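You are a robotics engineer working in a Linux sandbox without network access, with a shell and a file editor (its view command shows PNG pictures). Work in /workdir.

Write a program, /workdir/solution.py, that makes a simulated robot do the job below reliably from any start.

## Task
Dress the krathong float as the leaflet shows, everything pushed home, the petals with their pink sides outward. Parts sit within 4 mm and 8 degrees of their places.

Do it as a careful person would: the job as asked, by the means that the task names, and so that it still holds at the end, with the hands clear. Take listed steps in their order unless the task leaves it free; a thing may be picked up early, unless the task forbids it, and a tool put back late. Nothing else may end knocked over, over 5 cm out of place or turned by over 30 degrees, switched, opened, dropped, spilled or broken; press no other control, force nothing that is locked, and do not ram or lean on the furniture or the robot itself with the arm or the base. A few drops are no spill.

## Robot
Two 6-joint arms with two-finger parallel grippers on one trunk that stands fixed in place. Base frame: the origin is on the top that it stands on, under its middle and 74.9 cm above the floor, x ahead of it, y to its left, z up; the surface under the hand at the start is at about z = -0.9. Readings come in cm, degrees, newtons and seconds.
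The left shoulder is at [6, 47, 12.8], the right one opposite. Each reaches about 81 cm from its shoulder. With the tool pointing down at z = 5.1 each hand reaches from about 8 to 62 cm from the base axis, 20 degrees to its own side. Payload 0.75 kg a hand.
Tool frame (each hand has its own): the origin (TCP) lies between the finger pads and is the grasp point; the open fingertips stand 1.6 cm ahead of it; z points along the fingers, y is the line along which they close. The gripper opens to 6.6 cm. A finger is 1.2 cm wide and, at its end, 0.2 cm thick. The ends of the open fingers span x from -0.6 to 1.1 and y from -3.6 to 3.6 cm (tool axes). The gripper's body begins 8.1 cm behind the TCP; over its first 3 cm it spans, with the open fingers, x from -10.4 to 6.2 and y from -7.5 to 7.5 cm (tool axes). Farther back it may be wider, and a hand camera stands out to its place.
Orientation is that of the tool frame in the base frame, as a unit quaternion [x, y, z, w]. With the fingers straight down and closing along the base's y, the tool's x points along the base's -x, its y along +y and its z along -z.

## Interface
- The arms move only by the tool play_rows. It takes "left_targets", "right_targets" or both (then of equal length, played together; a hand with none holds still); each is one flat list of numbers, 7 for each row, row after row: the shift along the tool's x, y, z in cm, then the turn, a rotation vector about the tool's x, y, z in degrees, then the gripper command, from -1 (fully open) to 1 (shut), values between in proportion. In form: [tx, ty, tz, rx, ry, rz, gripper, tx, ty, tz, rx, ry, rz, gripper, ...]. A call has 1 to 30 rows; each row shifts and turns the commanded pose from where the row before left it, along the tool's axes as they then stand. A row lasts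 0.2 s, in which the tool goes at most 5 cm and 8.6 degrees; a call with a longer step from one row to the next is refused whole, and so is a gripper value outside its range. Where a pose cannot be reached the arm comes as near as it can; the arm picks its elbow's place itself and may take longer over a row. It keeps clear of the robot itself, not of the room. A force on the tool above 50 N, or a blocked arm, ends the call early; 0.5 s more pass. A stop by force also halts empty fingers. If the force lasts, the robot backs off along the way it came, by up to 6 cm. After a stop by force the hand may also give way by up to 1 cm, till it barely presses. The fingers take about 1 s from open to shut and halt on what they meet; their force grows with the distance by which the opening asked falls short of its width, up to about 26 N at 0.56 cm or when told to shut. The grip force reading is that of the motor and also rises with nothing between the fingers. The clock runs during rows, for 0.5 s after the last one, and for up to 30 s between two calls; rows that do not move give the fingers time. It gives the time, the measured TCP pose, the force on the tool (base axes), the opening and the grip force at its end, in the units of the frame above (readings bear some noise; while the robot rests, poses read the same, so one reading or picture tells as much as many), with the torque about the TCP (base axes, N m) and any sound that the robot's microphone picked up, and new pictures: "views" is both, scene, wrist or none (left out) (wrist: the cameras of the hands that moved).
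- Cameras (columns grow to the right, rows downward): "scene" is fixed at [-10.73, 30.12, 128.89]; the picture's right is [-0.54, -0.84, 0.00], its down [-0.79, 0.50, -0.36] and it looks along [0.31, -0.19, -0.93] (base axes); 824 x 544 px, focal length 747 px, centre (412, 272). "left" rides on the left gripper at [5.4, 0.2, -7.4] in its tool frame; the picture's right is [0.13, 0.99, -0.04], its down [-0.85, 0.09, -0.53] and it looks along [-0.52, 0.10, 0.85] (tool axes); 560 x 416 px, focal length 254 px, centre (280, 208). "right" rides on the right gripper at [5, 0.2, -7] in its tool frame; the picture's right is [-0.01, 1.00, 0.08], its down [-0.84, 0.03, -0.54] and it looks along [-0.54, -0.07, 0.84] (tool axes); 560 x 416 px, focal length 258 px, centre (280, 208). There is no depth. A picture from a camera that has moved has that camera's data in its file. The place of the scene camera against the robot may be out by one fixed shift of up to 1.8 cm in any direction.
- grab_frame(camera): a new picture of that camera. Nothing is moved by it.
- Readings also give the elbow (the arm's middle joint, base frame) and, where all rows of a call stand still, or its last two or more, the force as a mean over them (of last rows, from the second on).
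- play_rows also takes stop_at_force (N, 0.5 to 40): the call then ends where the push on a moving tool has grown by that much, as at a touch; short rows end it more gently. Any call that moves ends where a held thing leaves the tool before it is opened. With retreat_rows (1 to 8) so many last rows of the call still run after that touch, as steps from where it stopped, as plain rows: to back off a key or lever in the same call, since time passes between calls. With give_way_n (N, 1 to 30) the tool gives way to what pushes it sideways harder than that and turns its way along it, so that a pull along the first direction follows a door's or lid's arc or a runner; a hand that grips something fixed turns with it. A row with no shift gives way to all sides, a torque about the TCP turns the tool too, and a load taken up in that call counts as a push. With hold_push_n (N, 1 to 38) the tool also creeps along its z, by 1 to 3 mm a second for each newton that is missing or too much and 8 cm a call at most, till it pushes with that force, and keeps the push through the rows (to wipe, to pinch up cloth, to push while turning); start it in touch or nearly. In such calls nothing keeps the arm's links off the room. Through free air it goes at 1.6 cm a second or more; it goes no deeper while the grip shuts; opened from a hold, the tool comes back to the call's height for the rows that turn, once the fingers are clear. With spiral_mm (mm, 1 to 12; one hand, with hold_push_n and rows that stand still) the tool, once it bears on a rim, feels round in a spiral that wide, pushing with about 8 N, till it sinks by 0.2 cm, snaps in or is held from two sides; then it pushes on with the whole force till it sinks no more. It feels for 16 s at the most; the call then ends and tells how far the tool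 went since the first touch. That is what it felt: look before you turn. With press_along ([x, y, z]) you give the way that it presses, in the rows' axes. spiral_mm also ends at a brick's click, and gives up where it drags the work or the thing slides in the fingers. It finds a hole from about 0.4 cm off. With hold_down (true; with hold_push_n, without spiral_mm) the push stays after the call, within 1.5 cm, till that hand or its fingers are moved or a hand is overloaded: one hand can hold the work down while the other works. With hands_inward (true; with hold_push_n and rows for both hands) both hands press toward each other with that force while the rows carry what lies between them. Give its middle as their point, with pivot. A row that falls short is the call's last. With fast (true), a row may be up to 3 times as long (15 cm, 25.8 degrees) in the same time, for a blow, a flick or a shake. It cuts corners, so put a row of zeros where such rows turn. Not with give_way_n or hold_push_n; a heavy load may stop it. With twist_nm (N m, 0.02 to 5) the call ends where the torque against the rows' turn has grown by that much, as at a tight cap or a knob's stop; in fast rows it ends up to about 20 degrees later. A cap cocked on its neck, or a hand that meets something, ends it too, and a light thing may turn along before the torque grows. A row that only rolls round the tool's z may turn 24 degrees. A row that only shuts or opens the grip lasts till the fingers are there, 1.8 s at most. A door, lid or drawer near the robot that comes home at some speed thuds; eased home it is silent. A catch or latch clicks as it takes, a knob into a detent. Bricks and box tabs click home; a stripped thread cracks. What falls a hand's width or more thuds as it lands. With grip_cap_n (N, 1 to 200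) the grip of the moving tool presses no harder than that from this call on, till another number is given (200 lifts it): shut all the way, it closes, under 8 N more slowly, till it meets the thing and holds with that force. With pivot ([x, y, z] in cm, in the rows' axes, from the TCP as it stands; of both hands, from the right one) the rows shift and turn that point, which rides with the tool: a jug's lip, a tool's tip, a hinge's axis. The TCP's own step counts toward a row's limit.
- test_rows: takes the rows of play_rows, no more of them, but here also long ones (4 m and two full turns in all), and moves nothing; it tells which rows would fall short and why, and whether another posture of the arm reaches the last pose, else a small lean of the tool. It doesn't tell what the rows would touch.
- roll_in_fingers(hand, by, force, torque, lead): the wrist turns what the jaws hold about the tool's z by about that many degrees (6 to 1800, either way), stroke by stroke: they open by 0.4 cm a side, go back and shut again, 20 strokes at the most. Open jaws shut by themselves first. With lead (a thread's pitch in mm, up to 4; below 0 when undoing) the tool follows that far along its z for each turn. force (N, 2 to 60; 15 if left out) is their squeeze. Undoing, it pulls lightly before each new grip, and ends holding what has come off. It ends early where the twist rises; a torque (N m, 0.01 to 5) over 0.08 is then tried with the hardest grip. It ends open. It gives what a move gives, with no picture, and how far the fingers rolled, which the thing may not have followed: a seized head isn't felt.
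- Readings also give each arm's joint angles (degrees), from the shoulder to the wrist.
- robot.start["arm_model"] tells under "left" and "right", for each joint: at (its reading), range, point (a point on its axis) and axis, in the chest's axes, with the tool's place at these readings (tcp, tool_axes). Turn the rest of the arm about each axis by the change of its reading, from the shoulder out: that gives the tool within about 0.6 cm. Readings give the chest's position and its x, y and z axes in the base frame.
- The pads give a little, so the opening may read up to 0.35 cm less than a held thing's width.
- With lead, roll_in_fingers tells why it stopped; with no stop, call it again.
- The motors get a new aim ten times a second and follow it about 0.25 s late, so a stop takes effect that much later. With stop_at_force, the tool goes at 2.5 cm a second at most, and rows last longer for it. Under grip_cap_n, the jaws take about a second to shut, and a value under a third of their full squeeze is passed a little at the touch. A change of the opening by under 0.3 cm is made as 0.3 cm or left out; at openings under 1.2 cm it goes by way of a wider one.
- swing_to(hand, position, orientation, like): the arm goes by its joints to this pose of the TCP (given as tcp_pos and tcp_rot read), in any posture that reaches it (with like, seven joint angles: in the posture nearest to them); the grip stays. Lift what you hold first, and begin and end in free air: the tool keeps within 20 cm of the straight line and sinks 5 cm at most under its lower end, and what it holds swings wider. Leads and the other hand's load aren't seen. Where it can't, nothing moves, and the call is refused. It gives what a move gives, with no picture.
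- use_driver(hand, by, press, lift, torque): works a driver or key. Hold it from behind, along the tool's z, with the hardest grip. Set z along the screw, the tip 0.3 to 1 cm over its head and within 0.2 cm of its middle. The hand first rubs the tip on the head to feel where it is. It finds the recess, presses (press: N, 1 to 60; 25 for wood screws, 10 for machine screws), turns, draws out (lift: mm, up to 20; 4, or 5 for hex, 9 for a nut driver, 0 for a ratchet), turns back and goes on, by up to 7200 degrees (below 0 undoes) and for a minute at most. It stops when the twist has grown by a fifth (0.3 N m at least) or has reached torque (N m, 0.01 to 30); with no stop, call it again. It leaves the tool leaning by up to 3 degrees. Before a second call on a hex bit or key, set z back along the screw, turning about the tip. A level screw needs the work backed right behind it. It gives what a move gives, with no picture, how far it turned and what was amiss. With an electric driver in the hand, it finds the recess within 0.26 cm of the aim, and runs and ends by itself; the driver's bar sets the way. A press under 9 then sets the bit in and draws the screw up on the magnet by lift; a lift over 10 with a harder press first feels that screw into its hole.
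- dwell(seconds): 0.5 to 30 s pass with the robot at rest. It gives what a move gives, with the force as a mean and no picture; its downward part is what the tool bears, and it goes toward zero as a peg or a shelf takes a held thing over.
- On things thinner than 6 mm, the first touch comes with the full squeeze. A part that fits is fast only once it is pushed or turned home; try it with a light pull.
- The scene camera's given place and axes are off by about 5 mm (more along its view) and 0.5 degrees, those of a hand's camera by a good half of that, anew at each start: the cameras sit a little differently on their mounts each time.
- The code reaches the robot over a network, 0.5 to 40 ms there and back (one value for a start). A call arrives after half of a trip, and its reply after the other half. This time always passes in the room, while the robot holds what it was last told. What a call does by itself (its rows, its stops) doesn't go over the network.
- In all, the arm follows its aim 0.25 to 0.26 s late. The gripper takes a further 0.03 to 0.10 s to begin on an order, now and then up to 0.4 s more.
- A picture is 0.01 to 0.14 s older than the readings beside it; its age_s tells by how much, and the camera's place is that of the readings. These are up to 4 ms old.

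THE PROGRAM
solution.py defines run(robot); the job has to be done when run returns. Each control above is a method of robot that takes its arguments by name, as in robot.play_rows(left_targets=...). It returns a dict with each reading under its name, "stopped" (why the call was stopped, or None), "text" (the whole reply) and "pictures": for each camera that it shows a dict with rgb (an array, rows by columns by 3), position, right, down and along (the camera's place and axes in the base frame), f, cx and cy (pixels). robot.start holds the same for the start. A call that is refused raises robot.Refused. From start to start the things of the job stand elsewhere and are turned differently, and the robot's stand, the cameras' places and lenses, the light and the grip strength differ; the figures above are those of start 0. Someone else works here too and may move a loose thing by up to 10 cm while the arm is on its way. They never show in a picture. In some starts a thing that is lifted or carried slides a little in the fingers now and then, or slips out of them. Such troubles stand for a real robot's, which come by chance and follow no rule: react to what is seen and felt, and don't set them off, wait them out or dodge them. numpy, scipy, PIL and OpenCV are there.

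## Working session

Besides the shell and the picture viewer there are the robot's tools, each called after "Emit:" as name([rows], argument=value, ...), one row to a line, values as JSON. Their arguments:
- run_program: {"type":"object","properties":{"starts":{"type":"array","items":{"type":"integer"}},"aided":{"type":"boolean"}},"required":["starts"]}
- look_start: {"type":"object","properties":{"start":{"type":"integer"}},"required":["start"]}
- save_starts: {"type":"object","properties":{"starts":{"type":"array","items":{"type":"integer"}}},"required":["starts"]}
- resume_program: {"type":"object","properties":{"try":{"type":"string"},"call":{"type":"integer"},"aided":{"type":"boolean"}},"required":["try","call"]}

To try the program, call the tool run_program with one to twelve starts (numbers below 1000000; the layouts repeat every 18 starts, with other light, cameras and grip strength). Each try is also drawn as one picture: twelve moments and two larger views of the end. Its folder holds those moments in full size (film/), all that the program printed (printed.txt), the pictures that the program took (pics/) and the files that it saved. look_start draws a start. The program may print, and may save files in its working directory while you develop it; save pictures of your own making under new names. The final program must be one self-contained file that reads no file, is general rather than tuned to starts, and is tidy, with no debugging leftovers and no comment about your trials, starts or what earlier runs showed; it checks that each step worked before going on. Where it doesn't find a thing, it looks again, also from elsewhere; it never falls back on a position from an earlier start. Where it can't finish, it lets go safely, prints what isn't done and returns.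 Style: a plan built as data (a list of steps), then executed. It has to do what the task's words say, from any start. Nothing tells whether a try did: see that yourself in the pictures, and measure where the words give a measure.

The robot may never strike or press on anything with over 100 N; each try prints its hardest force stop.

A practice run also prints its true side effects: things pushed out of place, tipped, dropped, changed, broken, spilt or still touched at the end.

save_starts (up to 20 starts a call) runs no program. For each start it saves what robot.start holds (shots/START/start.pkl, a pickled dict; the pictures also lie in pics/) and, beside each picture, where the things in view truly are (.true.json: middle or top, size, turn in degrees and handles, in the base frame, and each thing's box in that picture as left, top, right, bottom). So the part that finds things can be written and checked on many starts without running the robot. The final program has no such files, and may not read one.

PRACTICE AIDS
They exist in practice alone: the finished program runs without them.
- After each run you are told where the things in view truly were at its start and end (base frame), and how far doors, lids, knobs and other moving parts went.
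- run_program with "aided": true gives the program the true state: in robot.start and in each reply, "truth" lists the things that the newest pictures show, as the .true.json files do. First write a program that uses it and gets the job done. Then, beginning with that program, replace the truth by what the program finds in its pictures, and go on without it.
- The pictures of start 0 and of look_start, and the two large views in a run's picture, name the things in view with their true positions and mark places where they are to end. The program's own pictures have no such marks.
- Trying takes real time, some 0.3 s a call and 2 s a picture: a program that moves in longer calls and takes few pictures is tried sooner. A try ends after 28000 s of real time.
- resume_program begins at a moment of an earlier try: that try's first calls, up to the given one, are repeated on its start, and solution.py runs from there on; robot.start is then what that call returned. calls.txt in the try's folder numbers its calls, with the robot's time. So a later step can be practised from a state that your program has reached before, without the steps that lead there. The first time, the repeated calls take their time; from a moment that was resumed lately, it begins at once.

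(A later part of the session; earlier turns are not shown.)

View /workdir/v/a.jpg

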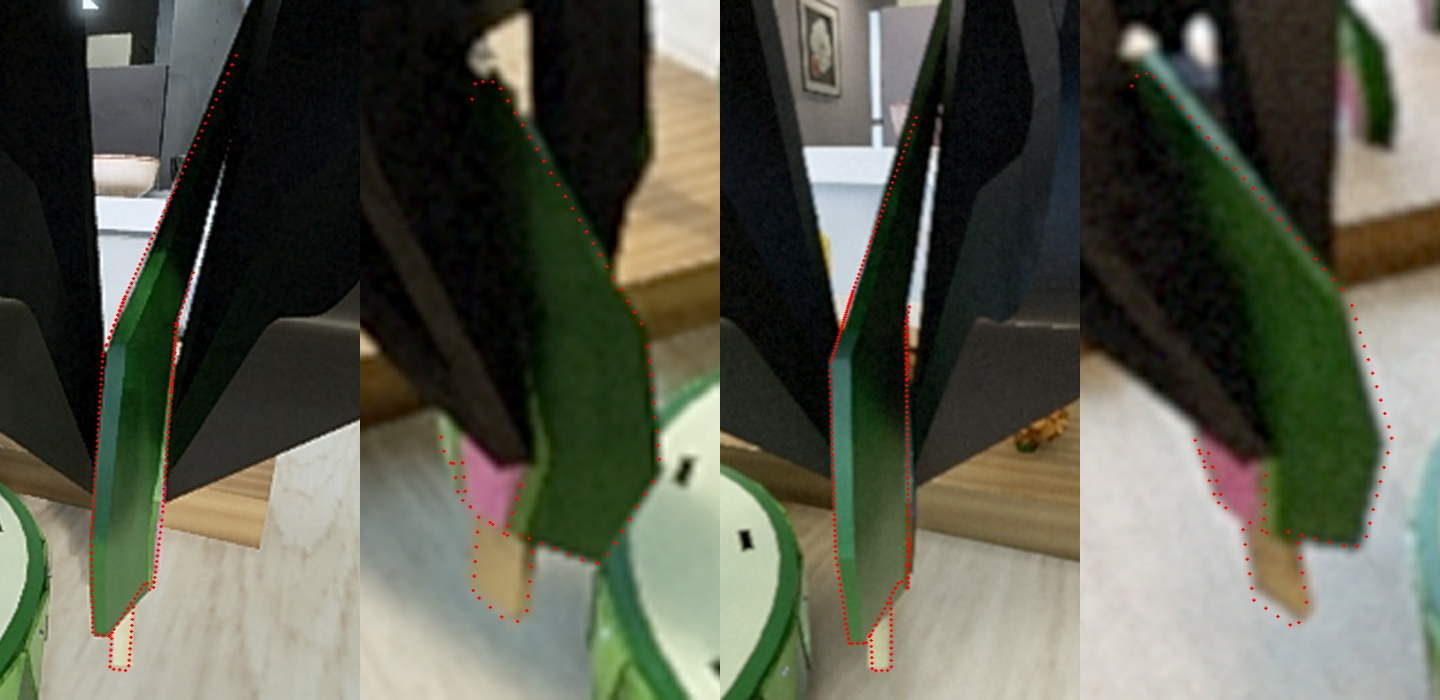

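```bash
cd /workdir && ls -la . src dev && wc -l src/*.py && cat src/10_base.py src/15_shapes.py
```

```text
.:
total 84
drwxr-xr-x 10 agent agent  4096 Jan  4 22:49 .
drwxr-xr-x 22 root  root   4096 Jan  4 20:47 ..
drwxr-xr-x  2 agent agent  4096 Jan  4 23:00 dev
-rw-r--r--  1 agent agent  1036 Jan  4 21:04 mont.py
drwxr-xr-x  4 agent agent  4096 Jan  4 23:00 old
drwxr-xr-x  2 agent agent  4096 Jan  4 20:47 pics
drwxr-xr-x 27 agent agent  4096 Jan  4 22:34 runs
drwxr-xr-x 20 agent agent  4096 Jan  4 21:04 shots
-rw-r--r--  1 agent agent 29442 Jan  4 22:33 solution.py
drwxr-xr-x  2 agent agent  4096 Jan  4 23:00 src
drwxr-xr-x  3 agent agent  4096 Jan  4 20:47 start0
drwxr-xr-x  2 agent agent  4096 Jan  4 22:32 v
-rw-r--r--  1 agent agent   236 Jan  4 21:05 z.py

dev:
total 616
drwxr-xr-x  2 agent agent   4096 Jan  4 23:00 .
drwxr-xr-x 10 agent agent   4096 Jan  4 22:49 ..
-rw-r--r--  1 agent agent    636 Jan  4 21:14 a1.py
-rw-r--r--  1 agent agent    432 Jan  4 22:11 a10.py
-rw-r--r--  1 agent agent    809 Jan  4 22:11 a11.py
-rw-r--r--  1 agent agent    526 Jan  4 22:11 a12.py
-rw-r--r--  1 agent agent    472 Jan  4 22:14 a13.py
-rw-r--r--  1 agent agent    428 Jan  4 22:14 a14.py
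-rw-r--r--  1 agent agent   2134 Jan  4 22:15 a15.py
-rw-r--r--  1 agent agent    599 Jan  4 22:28 a16.py
-rw-r--r--  1 agent agent    419 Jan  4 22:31 a17.py
-rw-r--r--  1 agent agent   1152 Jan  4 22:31 a18.py
-rw-r--r--  1 agent agent   2630 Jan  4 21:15 a2.py
-rw-r--r--  1 agent agent   1811 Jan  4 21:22 a3.py
-rw-r--r--  1 agent agent   2149 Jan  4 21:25 a4.py
-rw-r--r--  1 agent agent    696 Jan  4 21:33 a5.py
-rw-r--r--  1 agent agent    348 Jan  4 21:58 a6.py
-rw-r--r--  1 agent agent    603 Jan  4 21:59 a7.py
-rw-r--r--  1 agent agent   1218 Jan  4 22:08 a8.py
-rw-r--r--  1 agent agent   1577 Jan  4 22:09 a9.py
-rw-r--r--  1 agent agent    312 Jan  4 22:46 b1.py
-rw-r--r--  1 agent agent   3328 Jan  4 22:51 b10.py
-rw-r--r--  1 agent agent   3343 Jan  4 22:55 b11.py
-rw-r--r--  1 agent agent    800 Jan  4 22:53 b12.py
-rw-r--r--  1 agent agent   2573 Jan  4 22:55 b13.py
-rw-r--r--  1 agent agent   1656 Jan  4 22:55 b14.py
-rw-r--r--  1 agent agent   2246 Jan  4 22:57 b15.py
-rw-r--r--  1 agent agent   1109 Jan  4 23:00 b16.py
-rw-r--r--  1 agent agent    540 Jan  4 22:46 b2.py
-rw-r--r--  1 agent agent    603 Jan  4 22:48 b3.py
-rw-r--r--  1 agent agent   1636 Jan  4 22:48 b4.py
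-rw-r--r--  1 agent agent    616 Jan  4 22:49 b5.py
-rw-r--r--  1 agent agent   3218 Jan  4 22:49 b6.py
-rw-r--r--  1 agent agent    708 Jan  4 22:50 b7.py
-rw-r--r--  1 agent agent   3623 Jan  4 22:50 b8.py
-rw-r--r--  1 agent agent    863 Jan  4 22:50 b9.py
-rw-r--r--  1 agent agent   2412 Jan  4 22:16 common.py
-rw-r--r--  1 agent agent   1307 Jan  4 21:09 e1.py
-rw-r--r--  1 agent agent   1000 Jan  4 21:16 e2.py
-rw-r--r--  1 agent agent   1634 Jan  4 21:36 e3.py
-rw-r--r--  1 agent agent   2205 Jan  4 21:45 e4.py
-rw-r--r--  1 agent agent   3377 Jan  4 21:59 e5.py
-rw-r--r--  1 agent agent   1126 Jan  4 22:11 e6.py
-rw-r--r--  1 agent agent   5156 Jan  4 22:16 e7.py
-rw-r--r--  1 agent agent   2962 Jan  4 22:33 e8.py
-rw-r--r--  1 agent agent   2518 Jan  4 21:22 fl.py
-rw-r--r--  1 agent agent 205081 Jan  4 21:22 id_005_start0.pkl
-rw-r--r--  1 agent agent 203291 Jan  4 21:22 id_005_start14.pkl
-rw-r--r--  1 agent agent   1402 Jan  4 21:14 kin.py
-rw-r--r--  1 agent agent   1836 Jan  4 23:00 off.py
-rw-r--r--  1 agent agent   2091 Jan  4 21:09 probe_lib.py
-rw-r--r--  1 agent agent   1203 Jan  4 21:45 rec.py
-rw-r--r--  1 agent agent    923 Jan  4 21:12 show.py
-rw-r--r--  1 agent agent   1191 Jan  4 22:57 view.py

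src:
total 72
drwxr-xr-x  2 agent agent 4096 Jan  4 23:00 .
drwxr-xr-x 10 agent agent 4096 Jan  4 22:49 ..
-rw-r--r--  1 agent agent 6290 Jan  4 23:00 10_base.py
-rw-r--r--  1 agent agent 8224 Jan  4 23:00 15_shapes.py
-rw-r--r--  1 agent agent 9667 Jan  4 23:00 20_arm.py
-rw-r--r--  1 agent agent 4710 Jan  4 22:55 25_outline.py
-rw-r--r--  1 agent agent 4871 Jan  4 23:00 30_float.py
-rw-r--r--  1 agent agent 6822 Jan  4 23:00 40_room.py
-rw-r--r--  1 agent agent 5189 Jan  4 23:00 50_find.py
  186 src/10_base.py
  143 src/15_shapes.py
  207 src/20_arm.py
   85 src/25_outline.py
   98 src/30_float.py
  150 src/40_room.py
   93 src/50_find.py
  962 total
"""Dress a krathong float: marigolds, petals, candle and incense, in the leaflet's order.

Lengths are in cm and angles in radians unless a name says otherwise.
"""
import copy
import itertools
from dataclasses import dataclass
from functools import lru_cache

import cv2
import numpy as np
from scipy.optimize import least_squares
from scipy.spatial import ConvexHull
from scipy.spatial.distance import cdist
from scipy.spatial.transform import Rotation

HANDS = ("left", "right")
OTHER = {"left": "right", "right": "left"}
JOINTS = [0, 1, 3, 4, 5, 6]
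DEG = np.pi / 180
UP = np.array([0.0, 0.0, 1.0])
WRIST = np.array([0.0, 0.0, -20.0])  # in the tool frame
PAD = np.array([0.25, 0.0, 0.7])  # the middle of the pads, in the tool frame


class Trouble(Exception):
    """A step did not work out."""


# ---------------------------------------------------------------- poses

def rot(v):
    """Rotation matrix of a rotation vector."""
    return cv2.Rodrigues(np.asarray(v, float))[0]


def rotvec(R):
    return cv2.Rodrigues(R)[0].ravel()


def pose(p=(0, 0, 0), R=None):
    T = np.eye(4)
    T[:3, 3] = p
    if R is not None:
        T[:3, :3] = R
    return T


def flat_pose(x, y, z, yaw):
    return pose((x, y, z), rot(UP * yaw))


def inv(T):
    return pose(-T[:3, :3].T @ T[:3, 3], T[:3, :3].T)


def apply(T, points):
    return np.asarray(points, float) @ T[:3, :3].T + T[:3, 3]


def raised(T, height):
    return pose(UP * height) @ T


def bearing(v):
    return np.arctan2(v[1], v[0])


def yaw_of(T):
    return bearing(T[:, 0])


def wrap(angle):
    return (angle + np.pi) % (2 * np.pi) - np.pi


def unit(v):
    return v / np.linalg.norm(v, axis=-1, keepdims=True)


def between(A, B, t):
    turn = rot(t * rotvec(A[:3, :3].T @ B[:3, :3]))
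    return pose(A[:3, 3] + t * (B[:3, 3] - A[:3, 3]), A[:3, :3] @ turn)


def gap(A, B):
    """Distance and angle between two poses."""
    return np.linalg.norm(A[:3, 3] - B[:3, 3]), np.linalg.norm(rotvec(A[:3, :3].T @ B[:3, :3]))


def tool_axes(heading, lean=0.0, roll=0.0):
    """Fingers down, swung by lean toward the heading, then rolled about themselves."""
    return rot(UP * heading) @ rot([0, -lean, 0]) @ np.diag([-1.0, 1.0, -1.0]) @ rot(UP * roll)


def ring(radius, count):
    a = np.arange(count) * 2 * np.pi / count
    return radius * np.c_[np.cos(a), np.sin(a), 0 * a]


# ---------------------------------------------------------------- kinematics

class Chain:
    """One arm's joints, from the model that the robot gives."""

    def __init__(self, model, chest):
        self.at = np.array(model["at"])[JOINTS] * DEG
        self.limits = np.array(model["range"])[JOINTS] * DEG
        self.points = np.array(model["point"])[JOINTS] + chest
        self.axes = unit(np.array(model["axis"])[JOINTS])
        axes = Rotation.from_matrix(np.array(model["tool_axes"]).T).as_matrix()
        self.tool = pose(np.array(model["tcp"]) + chest, axes)
        self.shoulder = self.points[1]

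    def bent(self, errors):
        """This chain with each joint's zero turned and its seat shifted and tilted, a row of seven for each."""
        chain, W = copy.deepcopy(self), np.eye(4)
        for i, (point, axis, error) in enumerate(zip(self.points, self.axes, errors)):
            W = W @ pose(point + error[1:4], rot(error[4:]) @ rot(axis * error[0])) @ pose(-point)
            chain.points[i], chain.axes[i] = apply(W, point), W[:3, :3] @ axis
        chain.tool = W @ self.tool
        return chain

    def frames(self, q):
        """Tool pose, and a point and the axis of each joint."""
        R, t = np.eye(3), np.zeros(3)
        points, axes = np.empty((6, 3)), np.empty((6, 3))
        for i in range(6):
            points[i], axes[i] = R @ self.points[i] + t, R @ self.axes[i]
            R = R @ rot(self.axes[i] * (q[i] - self.at[i]))
            t = points[i] - R @ self.points[i]
        return pose(t, R) @ self.tool, points, axes

    def forward(self, q):
        return self.frames(q)[0]

    def jacobian(self, q, point=(0, 0, 0)):
        T, points, axes = self.frames(q)
        return T, np.vstack([np.cross(axes, apply(T, point) - points).T, axes.T])

    def heading(self, p):
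        return bearing(p - self.shoulder)

    def seed(self, T):
        """Joint angles near the usual elbow-up posture for a tool pose."""
        q = np.array([0, 15, 85, 0, 65, 0]) * DEG
        turn = wrap(self.heading(apply(T, WRIST)) - self.heading(self.points[4]))
        q[0] = self.at[0] + turn * self.axes[0][2]
        S, _, axes = self.frames(q)
        D = S[:3, :3].T @ T[:3, :3]
        q[5] = np.arctan2(D[1, 0] - D[0, 1], D[0, 0] + D[1, 1]) * np.sign(axes[5] @ S[:3, 2])
        return q

    def stretch(self, T):
        """How far the wrist is from the shoulder at a tool pose."""
        return np.linalg.norm(apply(T, WRIST) - self.shoulder)

    def inverse(self, T, near=None):
        """Joint angles for a tool pose, or None where it is out of reach."""
        if self.stretch(T) > 59:
            return None
        q = self.seed(T) if near is None else np.array(near)
        for _ in range(25):
            S, J = self.jacobian(q)
            miss = np.r_[T[:3, 3] - S[:3, 3], 20 * rotvec(T[:3, :3] @ S[:3, :3].T)]
            if np.abs(miss).max() < 2e-3:
                q[5] = wrap(q[5]) if near is None else q[5]
                margin = (10 if near is None else 3) * DEG
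                inside = np.all(q > self.limits[:, 0] + margin) and np.all(q < self.limits[:, 1] - margin)
                return q if inside and q[4] > 7 * DEG + margin else None
            J[3:] *= 20
            step = np.linalg.solve(J.T @ J + 0.05 * np.eye(6), J.T @ miss)
            q += step * min(1.0, 0.5 / np.abs(step).max())
        return None

    def line(self, q, goal):
        """Joint angles along the straight way from a posture to a tool pose, or None where it can't be gone."""
        T = self.forward(q)
        length, angle = gap(T, goal)
        count = int(max(length / 2.0, angle / (6 * DEG))) + 1
        path = [q]
        for i in range(count):
            path.append(self.inverse(between(T, goal, (i + 1) / count), path[-1]))
            if path[-1] is None or np.abs(path[-1] - path[-2]).max() > 30 * DEG:
                return None
        return path[1:]

# ---------------------------------------------------------------- shapes

# Each colour as the logs of red and of blue over green, overdrawn so that paler views still lean to it.
TINTS = {"green": (-1.3, -1.3), "orange": (1.5, -1.0), "yellow": (0.15, -2.0), "pink": (1.0, 0.6),
         "purple": (0.9, 1.3), "red": (1.5, 0.1), "tan": (0.45, -1.4)}


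class Solid:
    """A convex piece of one colour."""

    def __init__(self, corners, tint=None):
        self.corners, self.tint = np.asarray(corners, float), tint
        hull = ConvexHull(self.corners)
        self.faces = hull.equations
        self.planes = np.unique(self.faces.round(5), axis=0)
        self.sides = np.c_[np.repeat(np.arange(len(self.faces)), 3), hull.neighbors.ravel()]
        self.edges = self.corners[hull.simplices[:, [1, 2, 2, 0, 0, 1]].reshape(-1, 2)]
        self.middle = self.corners.mean(0)
        self.radius = np.linalg.norm(self.corners - self.middle, axis=1).max()

    def scaled(self, scale):
        return Solid(self.corners * scale, self.tint)

    def hit(self, eye, points):
        """Where the ray from the eye through each point enters the piece: 1 at the point, inf for nowhere."""
        rate = (points - eye) @ self.planes[:, :3].T + 1e-9
        t = -(self.planes[:, :3] @ eye + self.planes[:, 3]) / rate
        enter, leave = np.where(rate < 0, t, -np.inf).max(1), np.where(rate > 0, t, np.inf).min(1)
        return np.where((enter < leave) & (leave > 0), enter, np.inf)

    def outline(self, eye, spacing):
        """Points of the outline, so many radians apart, their outward normals and the piece's width there."""
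        front = self.faces[:, :3] @ eye + self.faces[:, 3] > 0
        a, b = self.edges[front[self.sides[:, 0]] & ~front[self.sides[:, 1]]].transpose(1, 0, 2)
        ends = np.r_[0, np.cumsum(np.linalg.norm(unit(a - eye) - unit(b - eye), axis=1))]
        at = np.interp(np.arange(spacing / 2, ends[-1], spacing), ends, np.arange(len(ends)))
        a, b = a[at.astype(int)], b[at.astype(int)]
        points = a + (at % 1)[:, None] * (b - a)
        normals = unit(np.cross(b - a, points - eye))
        normals *= np.sign(np.sum(normals * (points - self.middle), axis=1))[:, None]
        steps = np.array([0.1, 0.2, 0.3, 0.45, 0.7, 1.0])
        inside = points[:, None] - normals[:, None] * steps[:, None]
        covered = np.isfinite(self.hit(eye, inside.reshape(-1, 3))).reshape(-1, len(steps))
        return points, normals, (covered * steps).max(1, initial=0) + 0.05

    def skin(self, spacing):
        """Points along the edges."""
        a, b = self.edges.transpose(1, 0, 2)
        t = np.linspace(0, 1, int(4 * self.radius / spacing) + 2)[:, None, None]
        points = np.vstack([self.corners, (a + t * (b - a)).reshape(-1, 3)])
        return points[np.unique((points / spacing).round(), axis=0, return_index=True)[1]]


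def turned(tint, *rings, count=12):
    """A round piece from (height, radius) pairs."""
    return Solid(np.vstack([ring(radius, count) + UP * height for height, radius in rings]), tint)


def mirrored(tint, *corners):
    """A piece from the corners on its +y side."""
    return Solid([(x, side * y, z) for x, y, z in corners for side in (1, -1)], tint)


def box(xs, ys, zs):
    return Solid(list(itertools.product(xs, ys, zs)))


def distances(placed, points):
    """For each (solid, pose) pair, how far the nearest point is from it at the least; below 0 inside."""
    if not len(points):
        return np.full(len(placed), np.inf)
    planes = np.vstack([solid.planes @ inv(T) for solid, T in placed]).astype(np.float32)
    firsts = np.cumsum([0] + [len(solid.planes) for solid, _ in placed[:-1]])
    heights = planes[:, :3] @ points.T.astype(np.float32) + planes[:, 3:]
    return np.array([block.max(0).min() for block in np.split(heights, firsts[1:])])


# The hand in its tool frame: a finger with its pad on y = 0, then rail, motor, two cameras and wrist.
FINGER = np.array([(x, y, z) for z, xs, ys in [(1.65, (-0.35, 0.85), (0, 0.35)), (-4.5, (-2.3, 2.5), (0.45, 2.6)),
                                                 (-7.0, (-2.5, 2.7), (0.45, 2.6))] for x in xs for y in ys])
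FINGERS = {side: Solid(FINGER * [1, side, 1]) for side in (1, -1)}
HAND = [box((-3.6, 3.3), (-7.6, 7.6), (-10, -7)), box((-2.6, 2.6), (-2.6, 2.6), (-16, -10)),
        box((4.2, 6.3), (-0.8, 1.4), (-9.2, -7)), box((-11.6, -3.5), (-2.4, 2.4), (-13.4, -9.5)),
        turned(None, (-15, 3.5), (-19, 5), (-24, 4), count=8)]
HAND_SKIN = np.vstack([solid.skin(3.0) for solid in HAND] + [solid.corners for solid in HAND])
TRUNK = Solid(np.vstack([ring(5.5, 10) + (3, 0, -2), ring(5.5, 10) + (3, 0, 5), ring(4, 10) + (-10, 0, 45)]))


def finger_solids(tool, width):
    return [(finger, tool @ pose((0, side * width / 2, 0))) for side, finger in FINGERS.items()]


# ---------------------------------------------------------------- the kit

# The kit's shapes at full size; its true size is measured on the float.
FLOAT_RADIUS, FLOAT_HEIGHT, RACK_HEIGHT, DEPTH = 10.0, 4.0, 2.6, 2.03
HOLES = np.vstack([np.zeros((1, 3)), ring(8.6, 8), ring(5.2, 5), ring(2.3, 3)])
HOLE_KINDS = ["candle"] + ["petal"] * 8 + ["marigold"] * 5 + ["incense"] * 3
HOLE_AREAS = np.array([1.14] + [0.43] * 8 + [0.13] * 5 + [0.06] * 3)
ORDER = ("marigold", "petal", "candle", "incense")

# A part's frame starts at its tip, with z along it and x toward a petal's pink side.
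PETAL_FOLD = [(-0.4, 2.17, 6.26), (-0.19, 2.17, 6.26), (0.45, 0, 6.26)]
SHAPES = {
    "marigold": [turned("orange", *[(3.8 + 1.5 * np.sin(a), 1.65 * np.cos(a)) for a in np.linspace(-1.3, 1.3, 6)]),
                 turned("green", (2.0, 0.33), (2.75, 0.6), count=8),
                 turned("tan", (0, 0.03), (0.42, 0.18), (2.1, 0.18), count=8)],
    "petal": [mirrored("green", (-0.4, 1.9, 2), (-0.19, 1.9, 2), (0.45, 0.6, 2), (-0.4, 2.75, 4.15),
                       (-0.19, 2.75, 4.15), (0.46, 1.2, 3.8), *PETAL_FOLD),
              mirrored("green", *PETAL_FOLD, (1.03, 0.1, 9.7), (1.27, 0.1, 9.7)),
              mirrored("pink", *[(x, y, z) for x in (0.47, 0.5) for y, z in [(0.47, 2), (0.85, 3.57), (0, 5.2)]]),
              mirrored("tan", *[(x, 0.54, z) for x in (-0.17, 0.17) for z in (0, 2.05)])],
    "candle": [turned("yellow", (0, 0.52), (0.18, 0.61), (9.3, 0.61), (9.95, 0.15))],
    "incense": [turned("purple", (5.23, 0.21), (17.05, 0.21), count=8),
                turned("red", (0, 0.03), (0.35, 0.125), (5.23, 0.125), count=8)],
}
# Thickness between the pads, grip force in N, and the heights at which the colour is looked for.
TRAITS = {"marigold": (3.2, 10, (3.8,)), "petal": (0.9, 22, (5.8, 6.6, 7.4)),
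          "candle": (1.2, 20, (3, 4.5, 6, 7.5, 9)), "incense": (0.45, 20, (6, 7.5, 9, 10.5, 12, 14, 16))}
# Where the pads go (x and z), the tilt of the faces there, and the fingers' leans with their drawbacks.
GRIPS = {"marigold": [(0, 3.85, 0, {25: 0, 35: 0.1, 45: 0.5})],
         "petal": [(0.05, 4.35, 0, {35: 0, 45: 0.3}), (0.33, 7.2, 20, {15: 0.5, 25: 0.4, 35: 0.4, 45: 0.6})],
         "candle": [(0, 7.8, 0, {20: 0.1, 30: 0, 40: 0.3})],
         "incense": [(0, 11.5, 0, {20: 0.1, 30: 0, 40: 0.3}), (0, 14, 0, {20: 0.6, 30: 0.6, 40: 0.8})]}


class Kind:
    """One kind of part at the kit's true size."""

    def __init__(self, name, scale):
        self.name, self.round = name, name != "petal"
        self.holes = [i for i, kind in enumerate(HOLE_KINDS) if kind == name]
        self.solids = [solid.scaled(scale) for solid in SHAPES[name]]
        self.skin = np.vstack([solid.skin(0.8) for solid in self.solids])
        self.length = max(solid.corners[:, 2].max() for solid in self.solids) + 0.4
        self.skin = np.vstack([self.skin, [*self.skin[self.skin[:, 2].argmax(), :2], self.length]])
        thickness, self.force, heights = TRAITS[name]
        self.thickness, self.core = thickness * scale, np.array(heights) * scale
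        self.grips = [(pose((x * scale, 0, z * scale), rot([0, tilt * DEG, 0]) @ tool_axes(side * 90 * DEG, lean * DEG))
                       @ pose(-PAD), drawback)
                      for x, z, tilt, leans in GRIPS[name] for lean, drawback in leans.items()
                      for side in ((0,) if self.round else (1, -1))]
```

```bash
cd /workdir && cat src/20_arm.py src/25_outline.py
```

```text
# ---------------------------------------------------------------- cameras

def camera_pose(picture):
    axes = np.c_[picture["right"], picture["down"], picture["along"]]
    return pose(picture["position"], Rotation.from_matrix(axes).as_matrix())


class Shot:
    """A hand camera's picture with the readings that go with it."""

    def __init__(self, arm, picture):
        self.arm, self.q, self.rgb, self.maps = arm, arm.q, np.asarray(picture["rgb"]), {}
        self.centre = np.array([picture["cx"], picture["cy"]]) - 0.5
        self.rest = inv(arm.model.forward(self.q)) @ camera_pose(picture) @ inv(arm.mount)
        self.fingers = finger_solids(arm.tool, arm.width) + finger_solids(arm.partner.tool, arm.partner.width)
        self.place()

    def place(self):
        """Put the camera where the arm's calibration says that it truly was."""
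        self.tool = self.arm.chain.forward(self.q) @ self.rest
        self.camera, self.f = self.tool @ self.arm.lens, self.arm.f

    @property
    def eye(self):
        return self.camera[:3, 3]

    def project(self, points):
        local = apply(inv(self.camera), points)
        return local[..., :2] / np.maximum(local[..., 2:], 0.5) * self.f + self.centre

    def rays(self, pixels):
        flat = (np.asarray(pixels, float) - self.centre) / self.f
        return np.concatenate([flat, np.ones_like(flat[..., :1])], -1) @ self.camera[:3, :3].T

    def on_level(self, pixels, z):
        rays = self.rays(pixels)
        return self.eye + rays * ((z - self.eye[2]) / np.minimum(rays[..., 2:], -1e-3))

    def shows(self, pixels, margin=0):
        return np.all(np.abs(pixels - self.centre) < self.centre - margin, axis=-1)

    def sample(self, tint, pixels):
        """How near the colour at these pixels (rows by columns by 2) is to a tint; without one, the colour itself."""
        if tint not in self.maps:
            image = cv2.GaussianBlur(self.rgb.astype(np.float32), (0, 0), 0.6) + 10
            if tint:
                r, g, b = cv2.split(np.log(image))
                image = -np.hypot(1.6 * (r - g - TINTS[tint][0]), b - g - TINTS[tint][1])
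            self.maps[tint] = image
        return cv2.remap(self.maps[tint], pixels.astype(np.float32), None, cv2.INTER_LINEAR,
                         borderMode=cv2.BORDER_REPLICATE)

    def sees(self, points, blinds=()):
        """Which points lie in the picture and behind neither a finger nor one of the (solid, pose) pairs."""
        seen = self.shows(self.project(points), 4) & ((points - self.eye) @ self.camera[:3, 2] > 2)
        ways = unit(points - self.eye)
        for solid, T in [*self.fingers, *blinds]:
            near = seen & (np.linalg.norm(np.cross(ways, apply(T, solid.middle) - self.eye), axis=1) < solid.radius)
            if near.any():
                seen[near] = solid.hit(apply(inv(T), self.eye), apply(inv(T), points[near])) > 1
        return seen


# ---------------------------------------------------------------- arms

class Arm:
    """Moves one arm in true poses, making up for its joints' errors and friction."""

    OPEN = 6.6

    def __init__(self, robot, hand):
        start = robot.start
        self.robot, self.hand, self.partner = robot, hand, None
        self.model = Chain(start["arm_model"][hand], np.array(start["chest position"]))
        self.side = np.sign(self.model.shoulder[1])
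        self.sag = np.array([0, 1, 0.4, 0, 0, 0]) * DEG  # joint minus aim, without friction
        self.grip = -1.0
        self.kind = self.hold = None  # what it holds, and that part's pose in the tool frame
        self.note(start)
        self.aim = self.q
        self.focal = start["pictures"][hand]["f"]
        self.mount = inv(self.model.forward(self.q)) @ camera_pose(start["pictures"][hand])
        self.assume(np.zeros(49))

    def assume(self, errors):
        """Take these as the errors of the joints, of the camera's seat and of its focal length."""
        self.errors = errors
        self.chain = self.model.bent(errors[:42].reshape(6, 7))
        self.lens = self.mount @ pose(errors[42:45], rot(errors[45:48]))
        self.f = self.focal * (1 + errors[48])

    def note(self, reply):
        """Take in a reply's readings; the tool's pose adds digits to the joint angles."""
        h = self.hand
        self.width = reply[h + "_grip_width"]
        self.force = np.array(reply[h + "_contact_force"])  #D
        q = np.array(reply[h + "_joint angles"])[JOINTS] * DEG
        T, J = self.model.jacobian(q)
        turn = rotvec(Rotation.from_quat(reply[h + "_tcp_rot"]).as_matrix() @ T[:3, :3].T)
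        self.q = q + damped_step(J, np.r_[reply[h + "_tcp_pos"] - T[:3, 3], turn], 12, 15)

    @property
    def tool(self):
        return self.chain.forward(self.q)

    def look(self):
        return Shot(self, self.play([], still=2, views="wrist")["pictures"][self.hand])

    def resume(self):
        """Give the motors a known aim where the arm stands, since rows only count from the last one."""
        self.aim = self.q - self.sag
        T = self.model.forward(self.aim)
        try:
            self.note(self.robot.swing_to(
                hand=self.hand, position=T[:3, 3].tolist(), like=(np.insert(self.aim, 2, 0) / DEG).tolist(),
                orientation=Rotation.from_matrix(T[:3, :3]).as_quat().tolist()))
        except self.robot.Refused:
            self.aim = self.q

    def play(self, aims, still=0, views="none", **options):
        """Lead the motors' aim through these joint angles, one row each."""
        before = self.q
        aims = [self.aim, *aims]
        way = np.sign(aims[-1] - aims[max(len(aims) - 3, 0)])
        aims = aims[1:] + aims[-1:] * still
        for first in range(0, len(aims), 30):
            rows = []
            for q in aims[first:first + 30]:
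                step = inv(self.model.forward(self.aim)) @ self.model.forward(q)
                rows += [*step[:3, 3], *(rotvec(step[:3, :3]) / DEG), self.grip]
                self.aim = q
            targets = {self.hand + "_targets": [float(v) for v in rows]}
            reply = self.robot.play_rows(views=views, **targets, **options)
            self.note(reply)
            if reply["stopped"] or "out of reach" in reply["text"]:
                self.resume()
                raise Trouble("the %s hand was stopped" % self.hand)
        lag, band = self.q - self.aim, self.band(self.q)
        sliding = (self.q - before) * way > 0.1 * DEG
        self.sag = np.where(sliding, lag + way * band, np.clip(self.sag, lag - band, lag + band))
        return reply

    def load(self, q):
        """How far the arm is stretched out, 1 being usual."""
        wrist = self.chain.frames(q)[1][4]
        return (np.hypot(*(wrist - self.chain.shoulder)[:2]) + 10) / 52

    def band(self, q):
        """How far friction lets each joint trail its aim, either way."""
        return np.array([0.1, self.load(q), 0.2, 0.1, 0.08, 0.1]) * DEG

    def follow(self, path, pace=2.5):
        """Go through joint angles, aiming past them by what weight and friction hold back."""
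        aims, last = [self.aim], self.q
        side = np.clip((self.aim - self.q + self.sag) / self.band(self.q), -1, 1)
        for q in path:
            side = np.clip(side + (q - last) / (0.2 * DEG), -1, 1)
            self.sag[1] *= self.load(q) / self.load(last)
            goal, begin = q - self.sag + side * self.band(q), aims[-1]
            length, angle = gap(self.model.forward(begin), self.model.forward(goal))
            count = int(max(length / pace, angle / (6.5 * DEG), np.abs(goal - begin).max() / (7 * DEG))) + 1
            aims += [begin + (goal - begin) * (i + 1) / count for i in range(count)]
            last = q
        if path:
            self.play(aims[1:])

    def go(self, goal, pace=1.2):
        """Move the tool along a straight line."""
        path = self.chain.line(self.q, goal)
        if path is None:
            raise Trouble("the %s hand can't go there" % self.hand)
        self.follow(path, pace)

    def fingers(self, width, force=200):
        """Set the opening; at 0 the fingers shut with the given force."""
        grip = float(np.clip(1 - 2 * width / self.OPEN, -1, 1))
        if grip != self.grip:
            self.grip = grip
            self.play([], still=3, grip_cap_n=force)

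    def offset(self, goal, point):
        """Where a tool point is against where it would be with the tool at the goal."""
        return apply(self.tool, point) - apply(goal, point)

    def creep(self, goal, point, rise, gain=0.8):
        """One small step up or down that steers a tool point toward the goal's plumb line."""
        T, J = self.chain.jacobian(self.q, point)
        turn = rotvec(goal[:3, :3] @ T[:3, :3].T)
        turn *= gain * max(0.0, 1 - 0.7 * DEG / (np.linalg.norm(turn) + 1e-9))
        self.play([self.aim + damped_step(J, np.r_[-gain * self.offset(goal, point)[:2], rise, turn], 6, 1)])
        trace("creep", rise, self.offset(goal, point), self.force, self.width)  #D

    def lower(self, goal, point, height=0.0):
        """Come down in even steps till a tool point is so high above its goal."""
        for _ in range(12):
            left = self.offset(goal, point)[2] - height
            if left < 0.15:
                return
            self.creep(goal, point, -left / np.ceil(left / 0.65))


def damped_step(J, miss, lever, damping):
    """The joint step that best makes up a miss of place and turn, turns counting with the lever."""
    weight = np.array([1, 1, 1, lever, lever, lever])
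    A = J * weight[:, None]
    return np.linalg.solve(A.T @ A + damping ** 2 * np.eye(6), A.T @ (miss * weight))

# ---------------------------------------------------------------- outlines

class Outline:
    """The outline of a thing at a pose, as far as one picture would show it."""

    def __init__(self, shot, solids, T, floor=-np.inf, blinds=(), spacing=2.5):
        eye = apply(inv(T), shot.eye)
        pieces = []
        for solid in solids:
            points, normals, widths = solid.outline(eye, spacing / shot.f)
            free = apply(T, points)[:, 2] > floor
            for other in solids:
                if other is not solid and other.tint == solid.tint:
                    free &= np.isinf(other.hit(eye, points + 0.04 * normals))
                elif other is not solid:
                    free &= other.hit(eye, points - 0.02 * normals) > 0.999
            pieces.append((points[free], normals[free], widths[free], np.full(free.sum(), solid.tint)))
        columns = [np.concatenate(column) for column in zip(*pieces)]
        seen = shot.sees(apply(T, columns[0]), blinds)
        self.shot, self.count = shot, int(seen.sum())
        self.points, normals, widths, self.tints = [column[seen] for column in columns]
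        outward = (shot.project(apply(T, self.points + 0.01 * normals)) - shot.project(apply(T, self.points))) * 100
        zoom = np.linalg.norm(outward, axis=1)
        self.normals, self.halves = unit(outward), zoom * widths / 2
        self.weights = spacing * 12 / zoom * np.where(self.points[:, 2] < 2.1, 3, 1) * (1 + np.abs(normals[:, 2]))

    def match(self, poses, reach=2.0):
        """For each pose and each point, from -1 to 1, how clearly the picture has the thing's edge there."""
        local = inv(self.shot.camera) @ poses
        points = (self.points @ local[:, :3, :3].transpose(0, 2, 1) + local[:, None, :3, 3]).astype(np.float32)
        pixels = points[..., :2] / np.maximum(points[..., 2:], 0.5) * self.shot.f + self.shot.centre
        inward, outward = np.minimum(reach, self.halves)[:, None] * self.normals, reach * self.normals
        contrast = np.empty(pixels.shape[:2], np.float32)
        for tint in set(self.tints):
            own = self.tints == tint
            at = pixels[:, own]
            contrast[:, own] = self.shot.sample(tint, at - inward[own]) - self.shot.sample(tint, at + outward[own])
        contrast /= np.abs(contrast) + 0.12
        span = reach - 1.2
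        pixels += np.maximum(span + 0.4 - self.halves, 0)[:, None] * self.normals
        a, b = (self.shot.sample(None, pixels + side * self.normals) for side in (-span, span))
        edge = np.abs(np.sqrt(a) - np.sqrt(b)) @ np.ones(3, np.float32)
        return 0.15 * contrast + (0.5 + 0.35 * contrast) * edge / (edge + np.where(self.tints == "tan", 1.2, 3))


def fit_pose(views, solids, T, spread, about=None, floor=-np.inf, blinds=(), runs=1):
    """The pose near T whose outline best fits the views, each a shot with the frame that T counts from.

    spread tells how far the pose may be off along and round the axes of the pose about.
    Also gives each view's outline match, point by point.
    """
    about = T if about is None else about
    rng = np.random.default_rng(0)

    def moved(x):
        steps = np.tile(np.eye(4), (len(x), 1, 1))
        steps[:, :3, 3] = x[:, :3] * spread[:3]
        steps[:, :3, :3] = Rotation.from_rotvec(x[:, 3:] * spread[3:]).as_matrix()
        return about @ steps @ (inv(about) @ T)

    def outlines(x, spacing):
        at = moved(x[None])[0]
        return [(Outline(shot, solids, frame @ at, floor, blinds, spacing), frame) for shot, frame in views]

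    def climb(best):
        cloud = np.eye(6)
        for reach, spacing, counts in [(4.0, 6, (900, 300, 300)), (2.8, 4, (300, 200)), (2.0, 2.5, (200,) * 7)]:
            shown = [(outline, frame) for outline, frame in outlines(best, spacing) if outline.count]
            for count in counts:
                x = np.vstack([best, best + rng.standard_normal((count, 6)) @ np.linalg.cholesky(cloud).T])
                poses = moved(x)
                cost = 0.5 * np.sum(x ** 2, axis=1)
                for outline, frame in shown:
                    cost -= outline.match(frame @ poses, reach) @ outline.weights
                elite = x[np.argsort(cost)[:24]]
                before, best = best, elite[:8].mean(0)
                cloud = np.cov(elite.T) * 1.2 + 0.3 * np.outer(best - before, best - before) + 1e-6 * np.eye(6)
            cloud *= 2
        return cost.min(), best

    best = min((climb(np.zeros(6)) for _ in range(runs)), key=lambda run: run[0])[1]
    found = moved(best[None])
    return found[0], [outline.match(frame @ found)[0] if outline.count else np.zeros(0)
                      for outline, frame in outlines(best, 2.5)]
```

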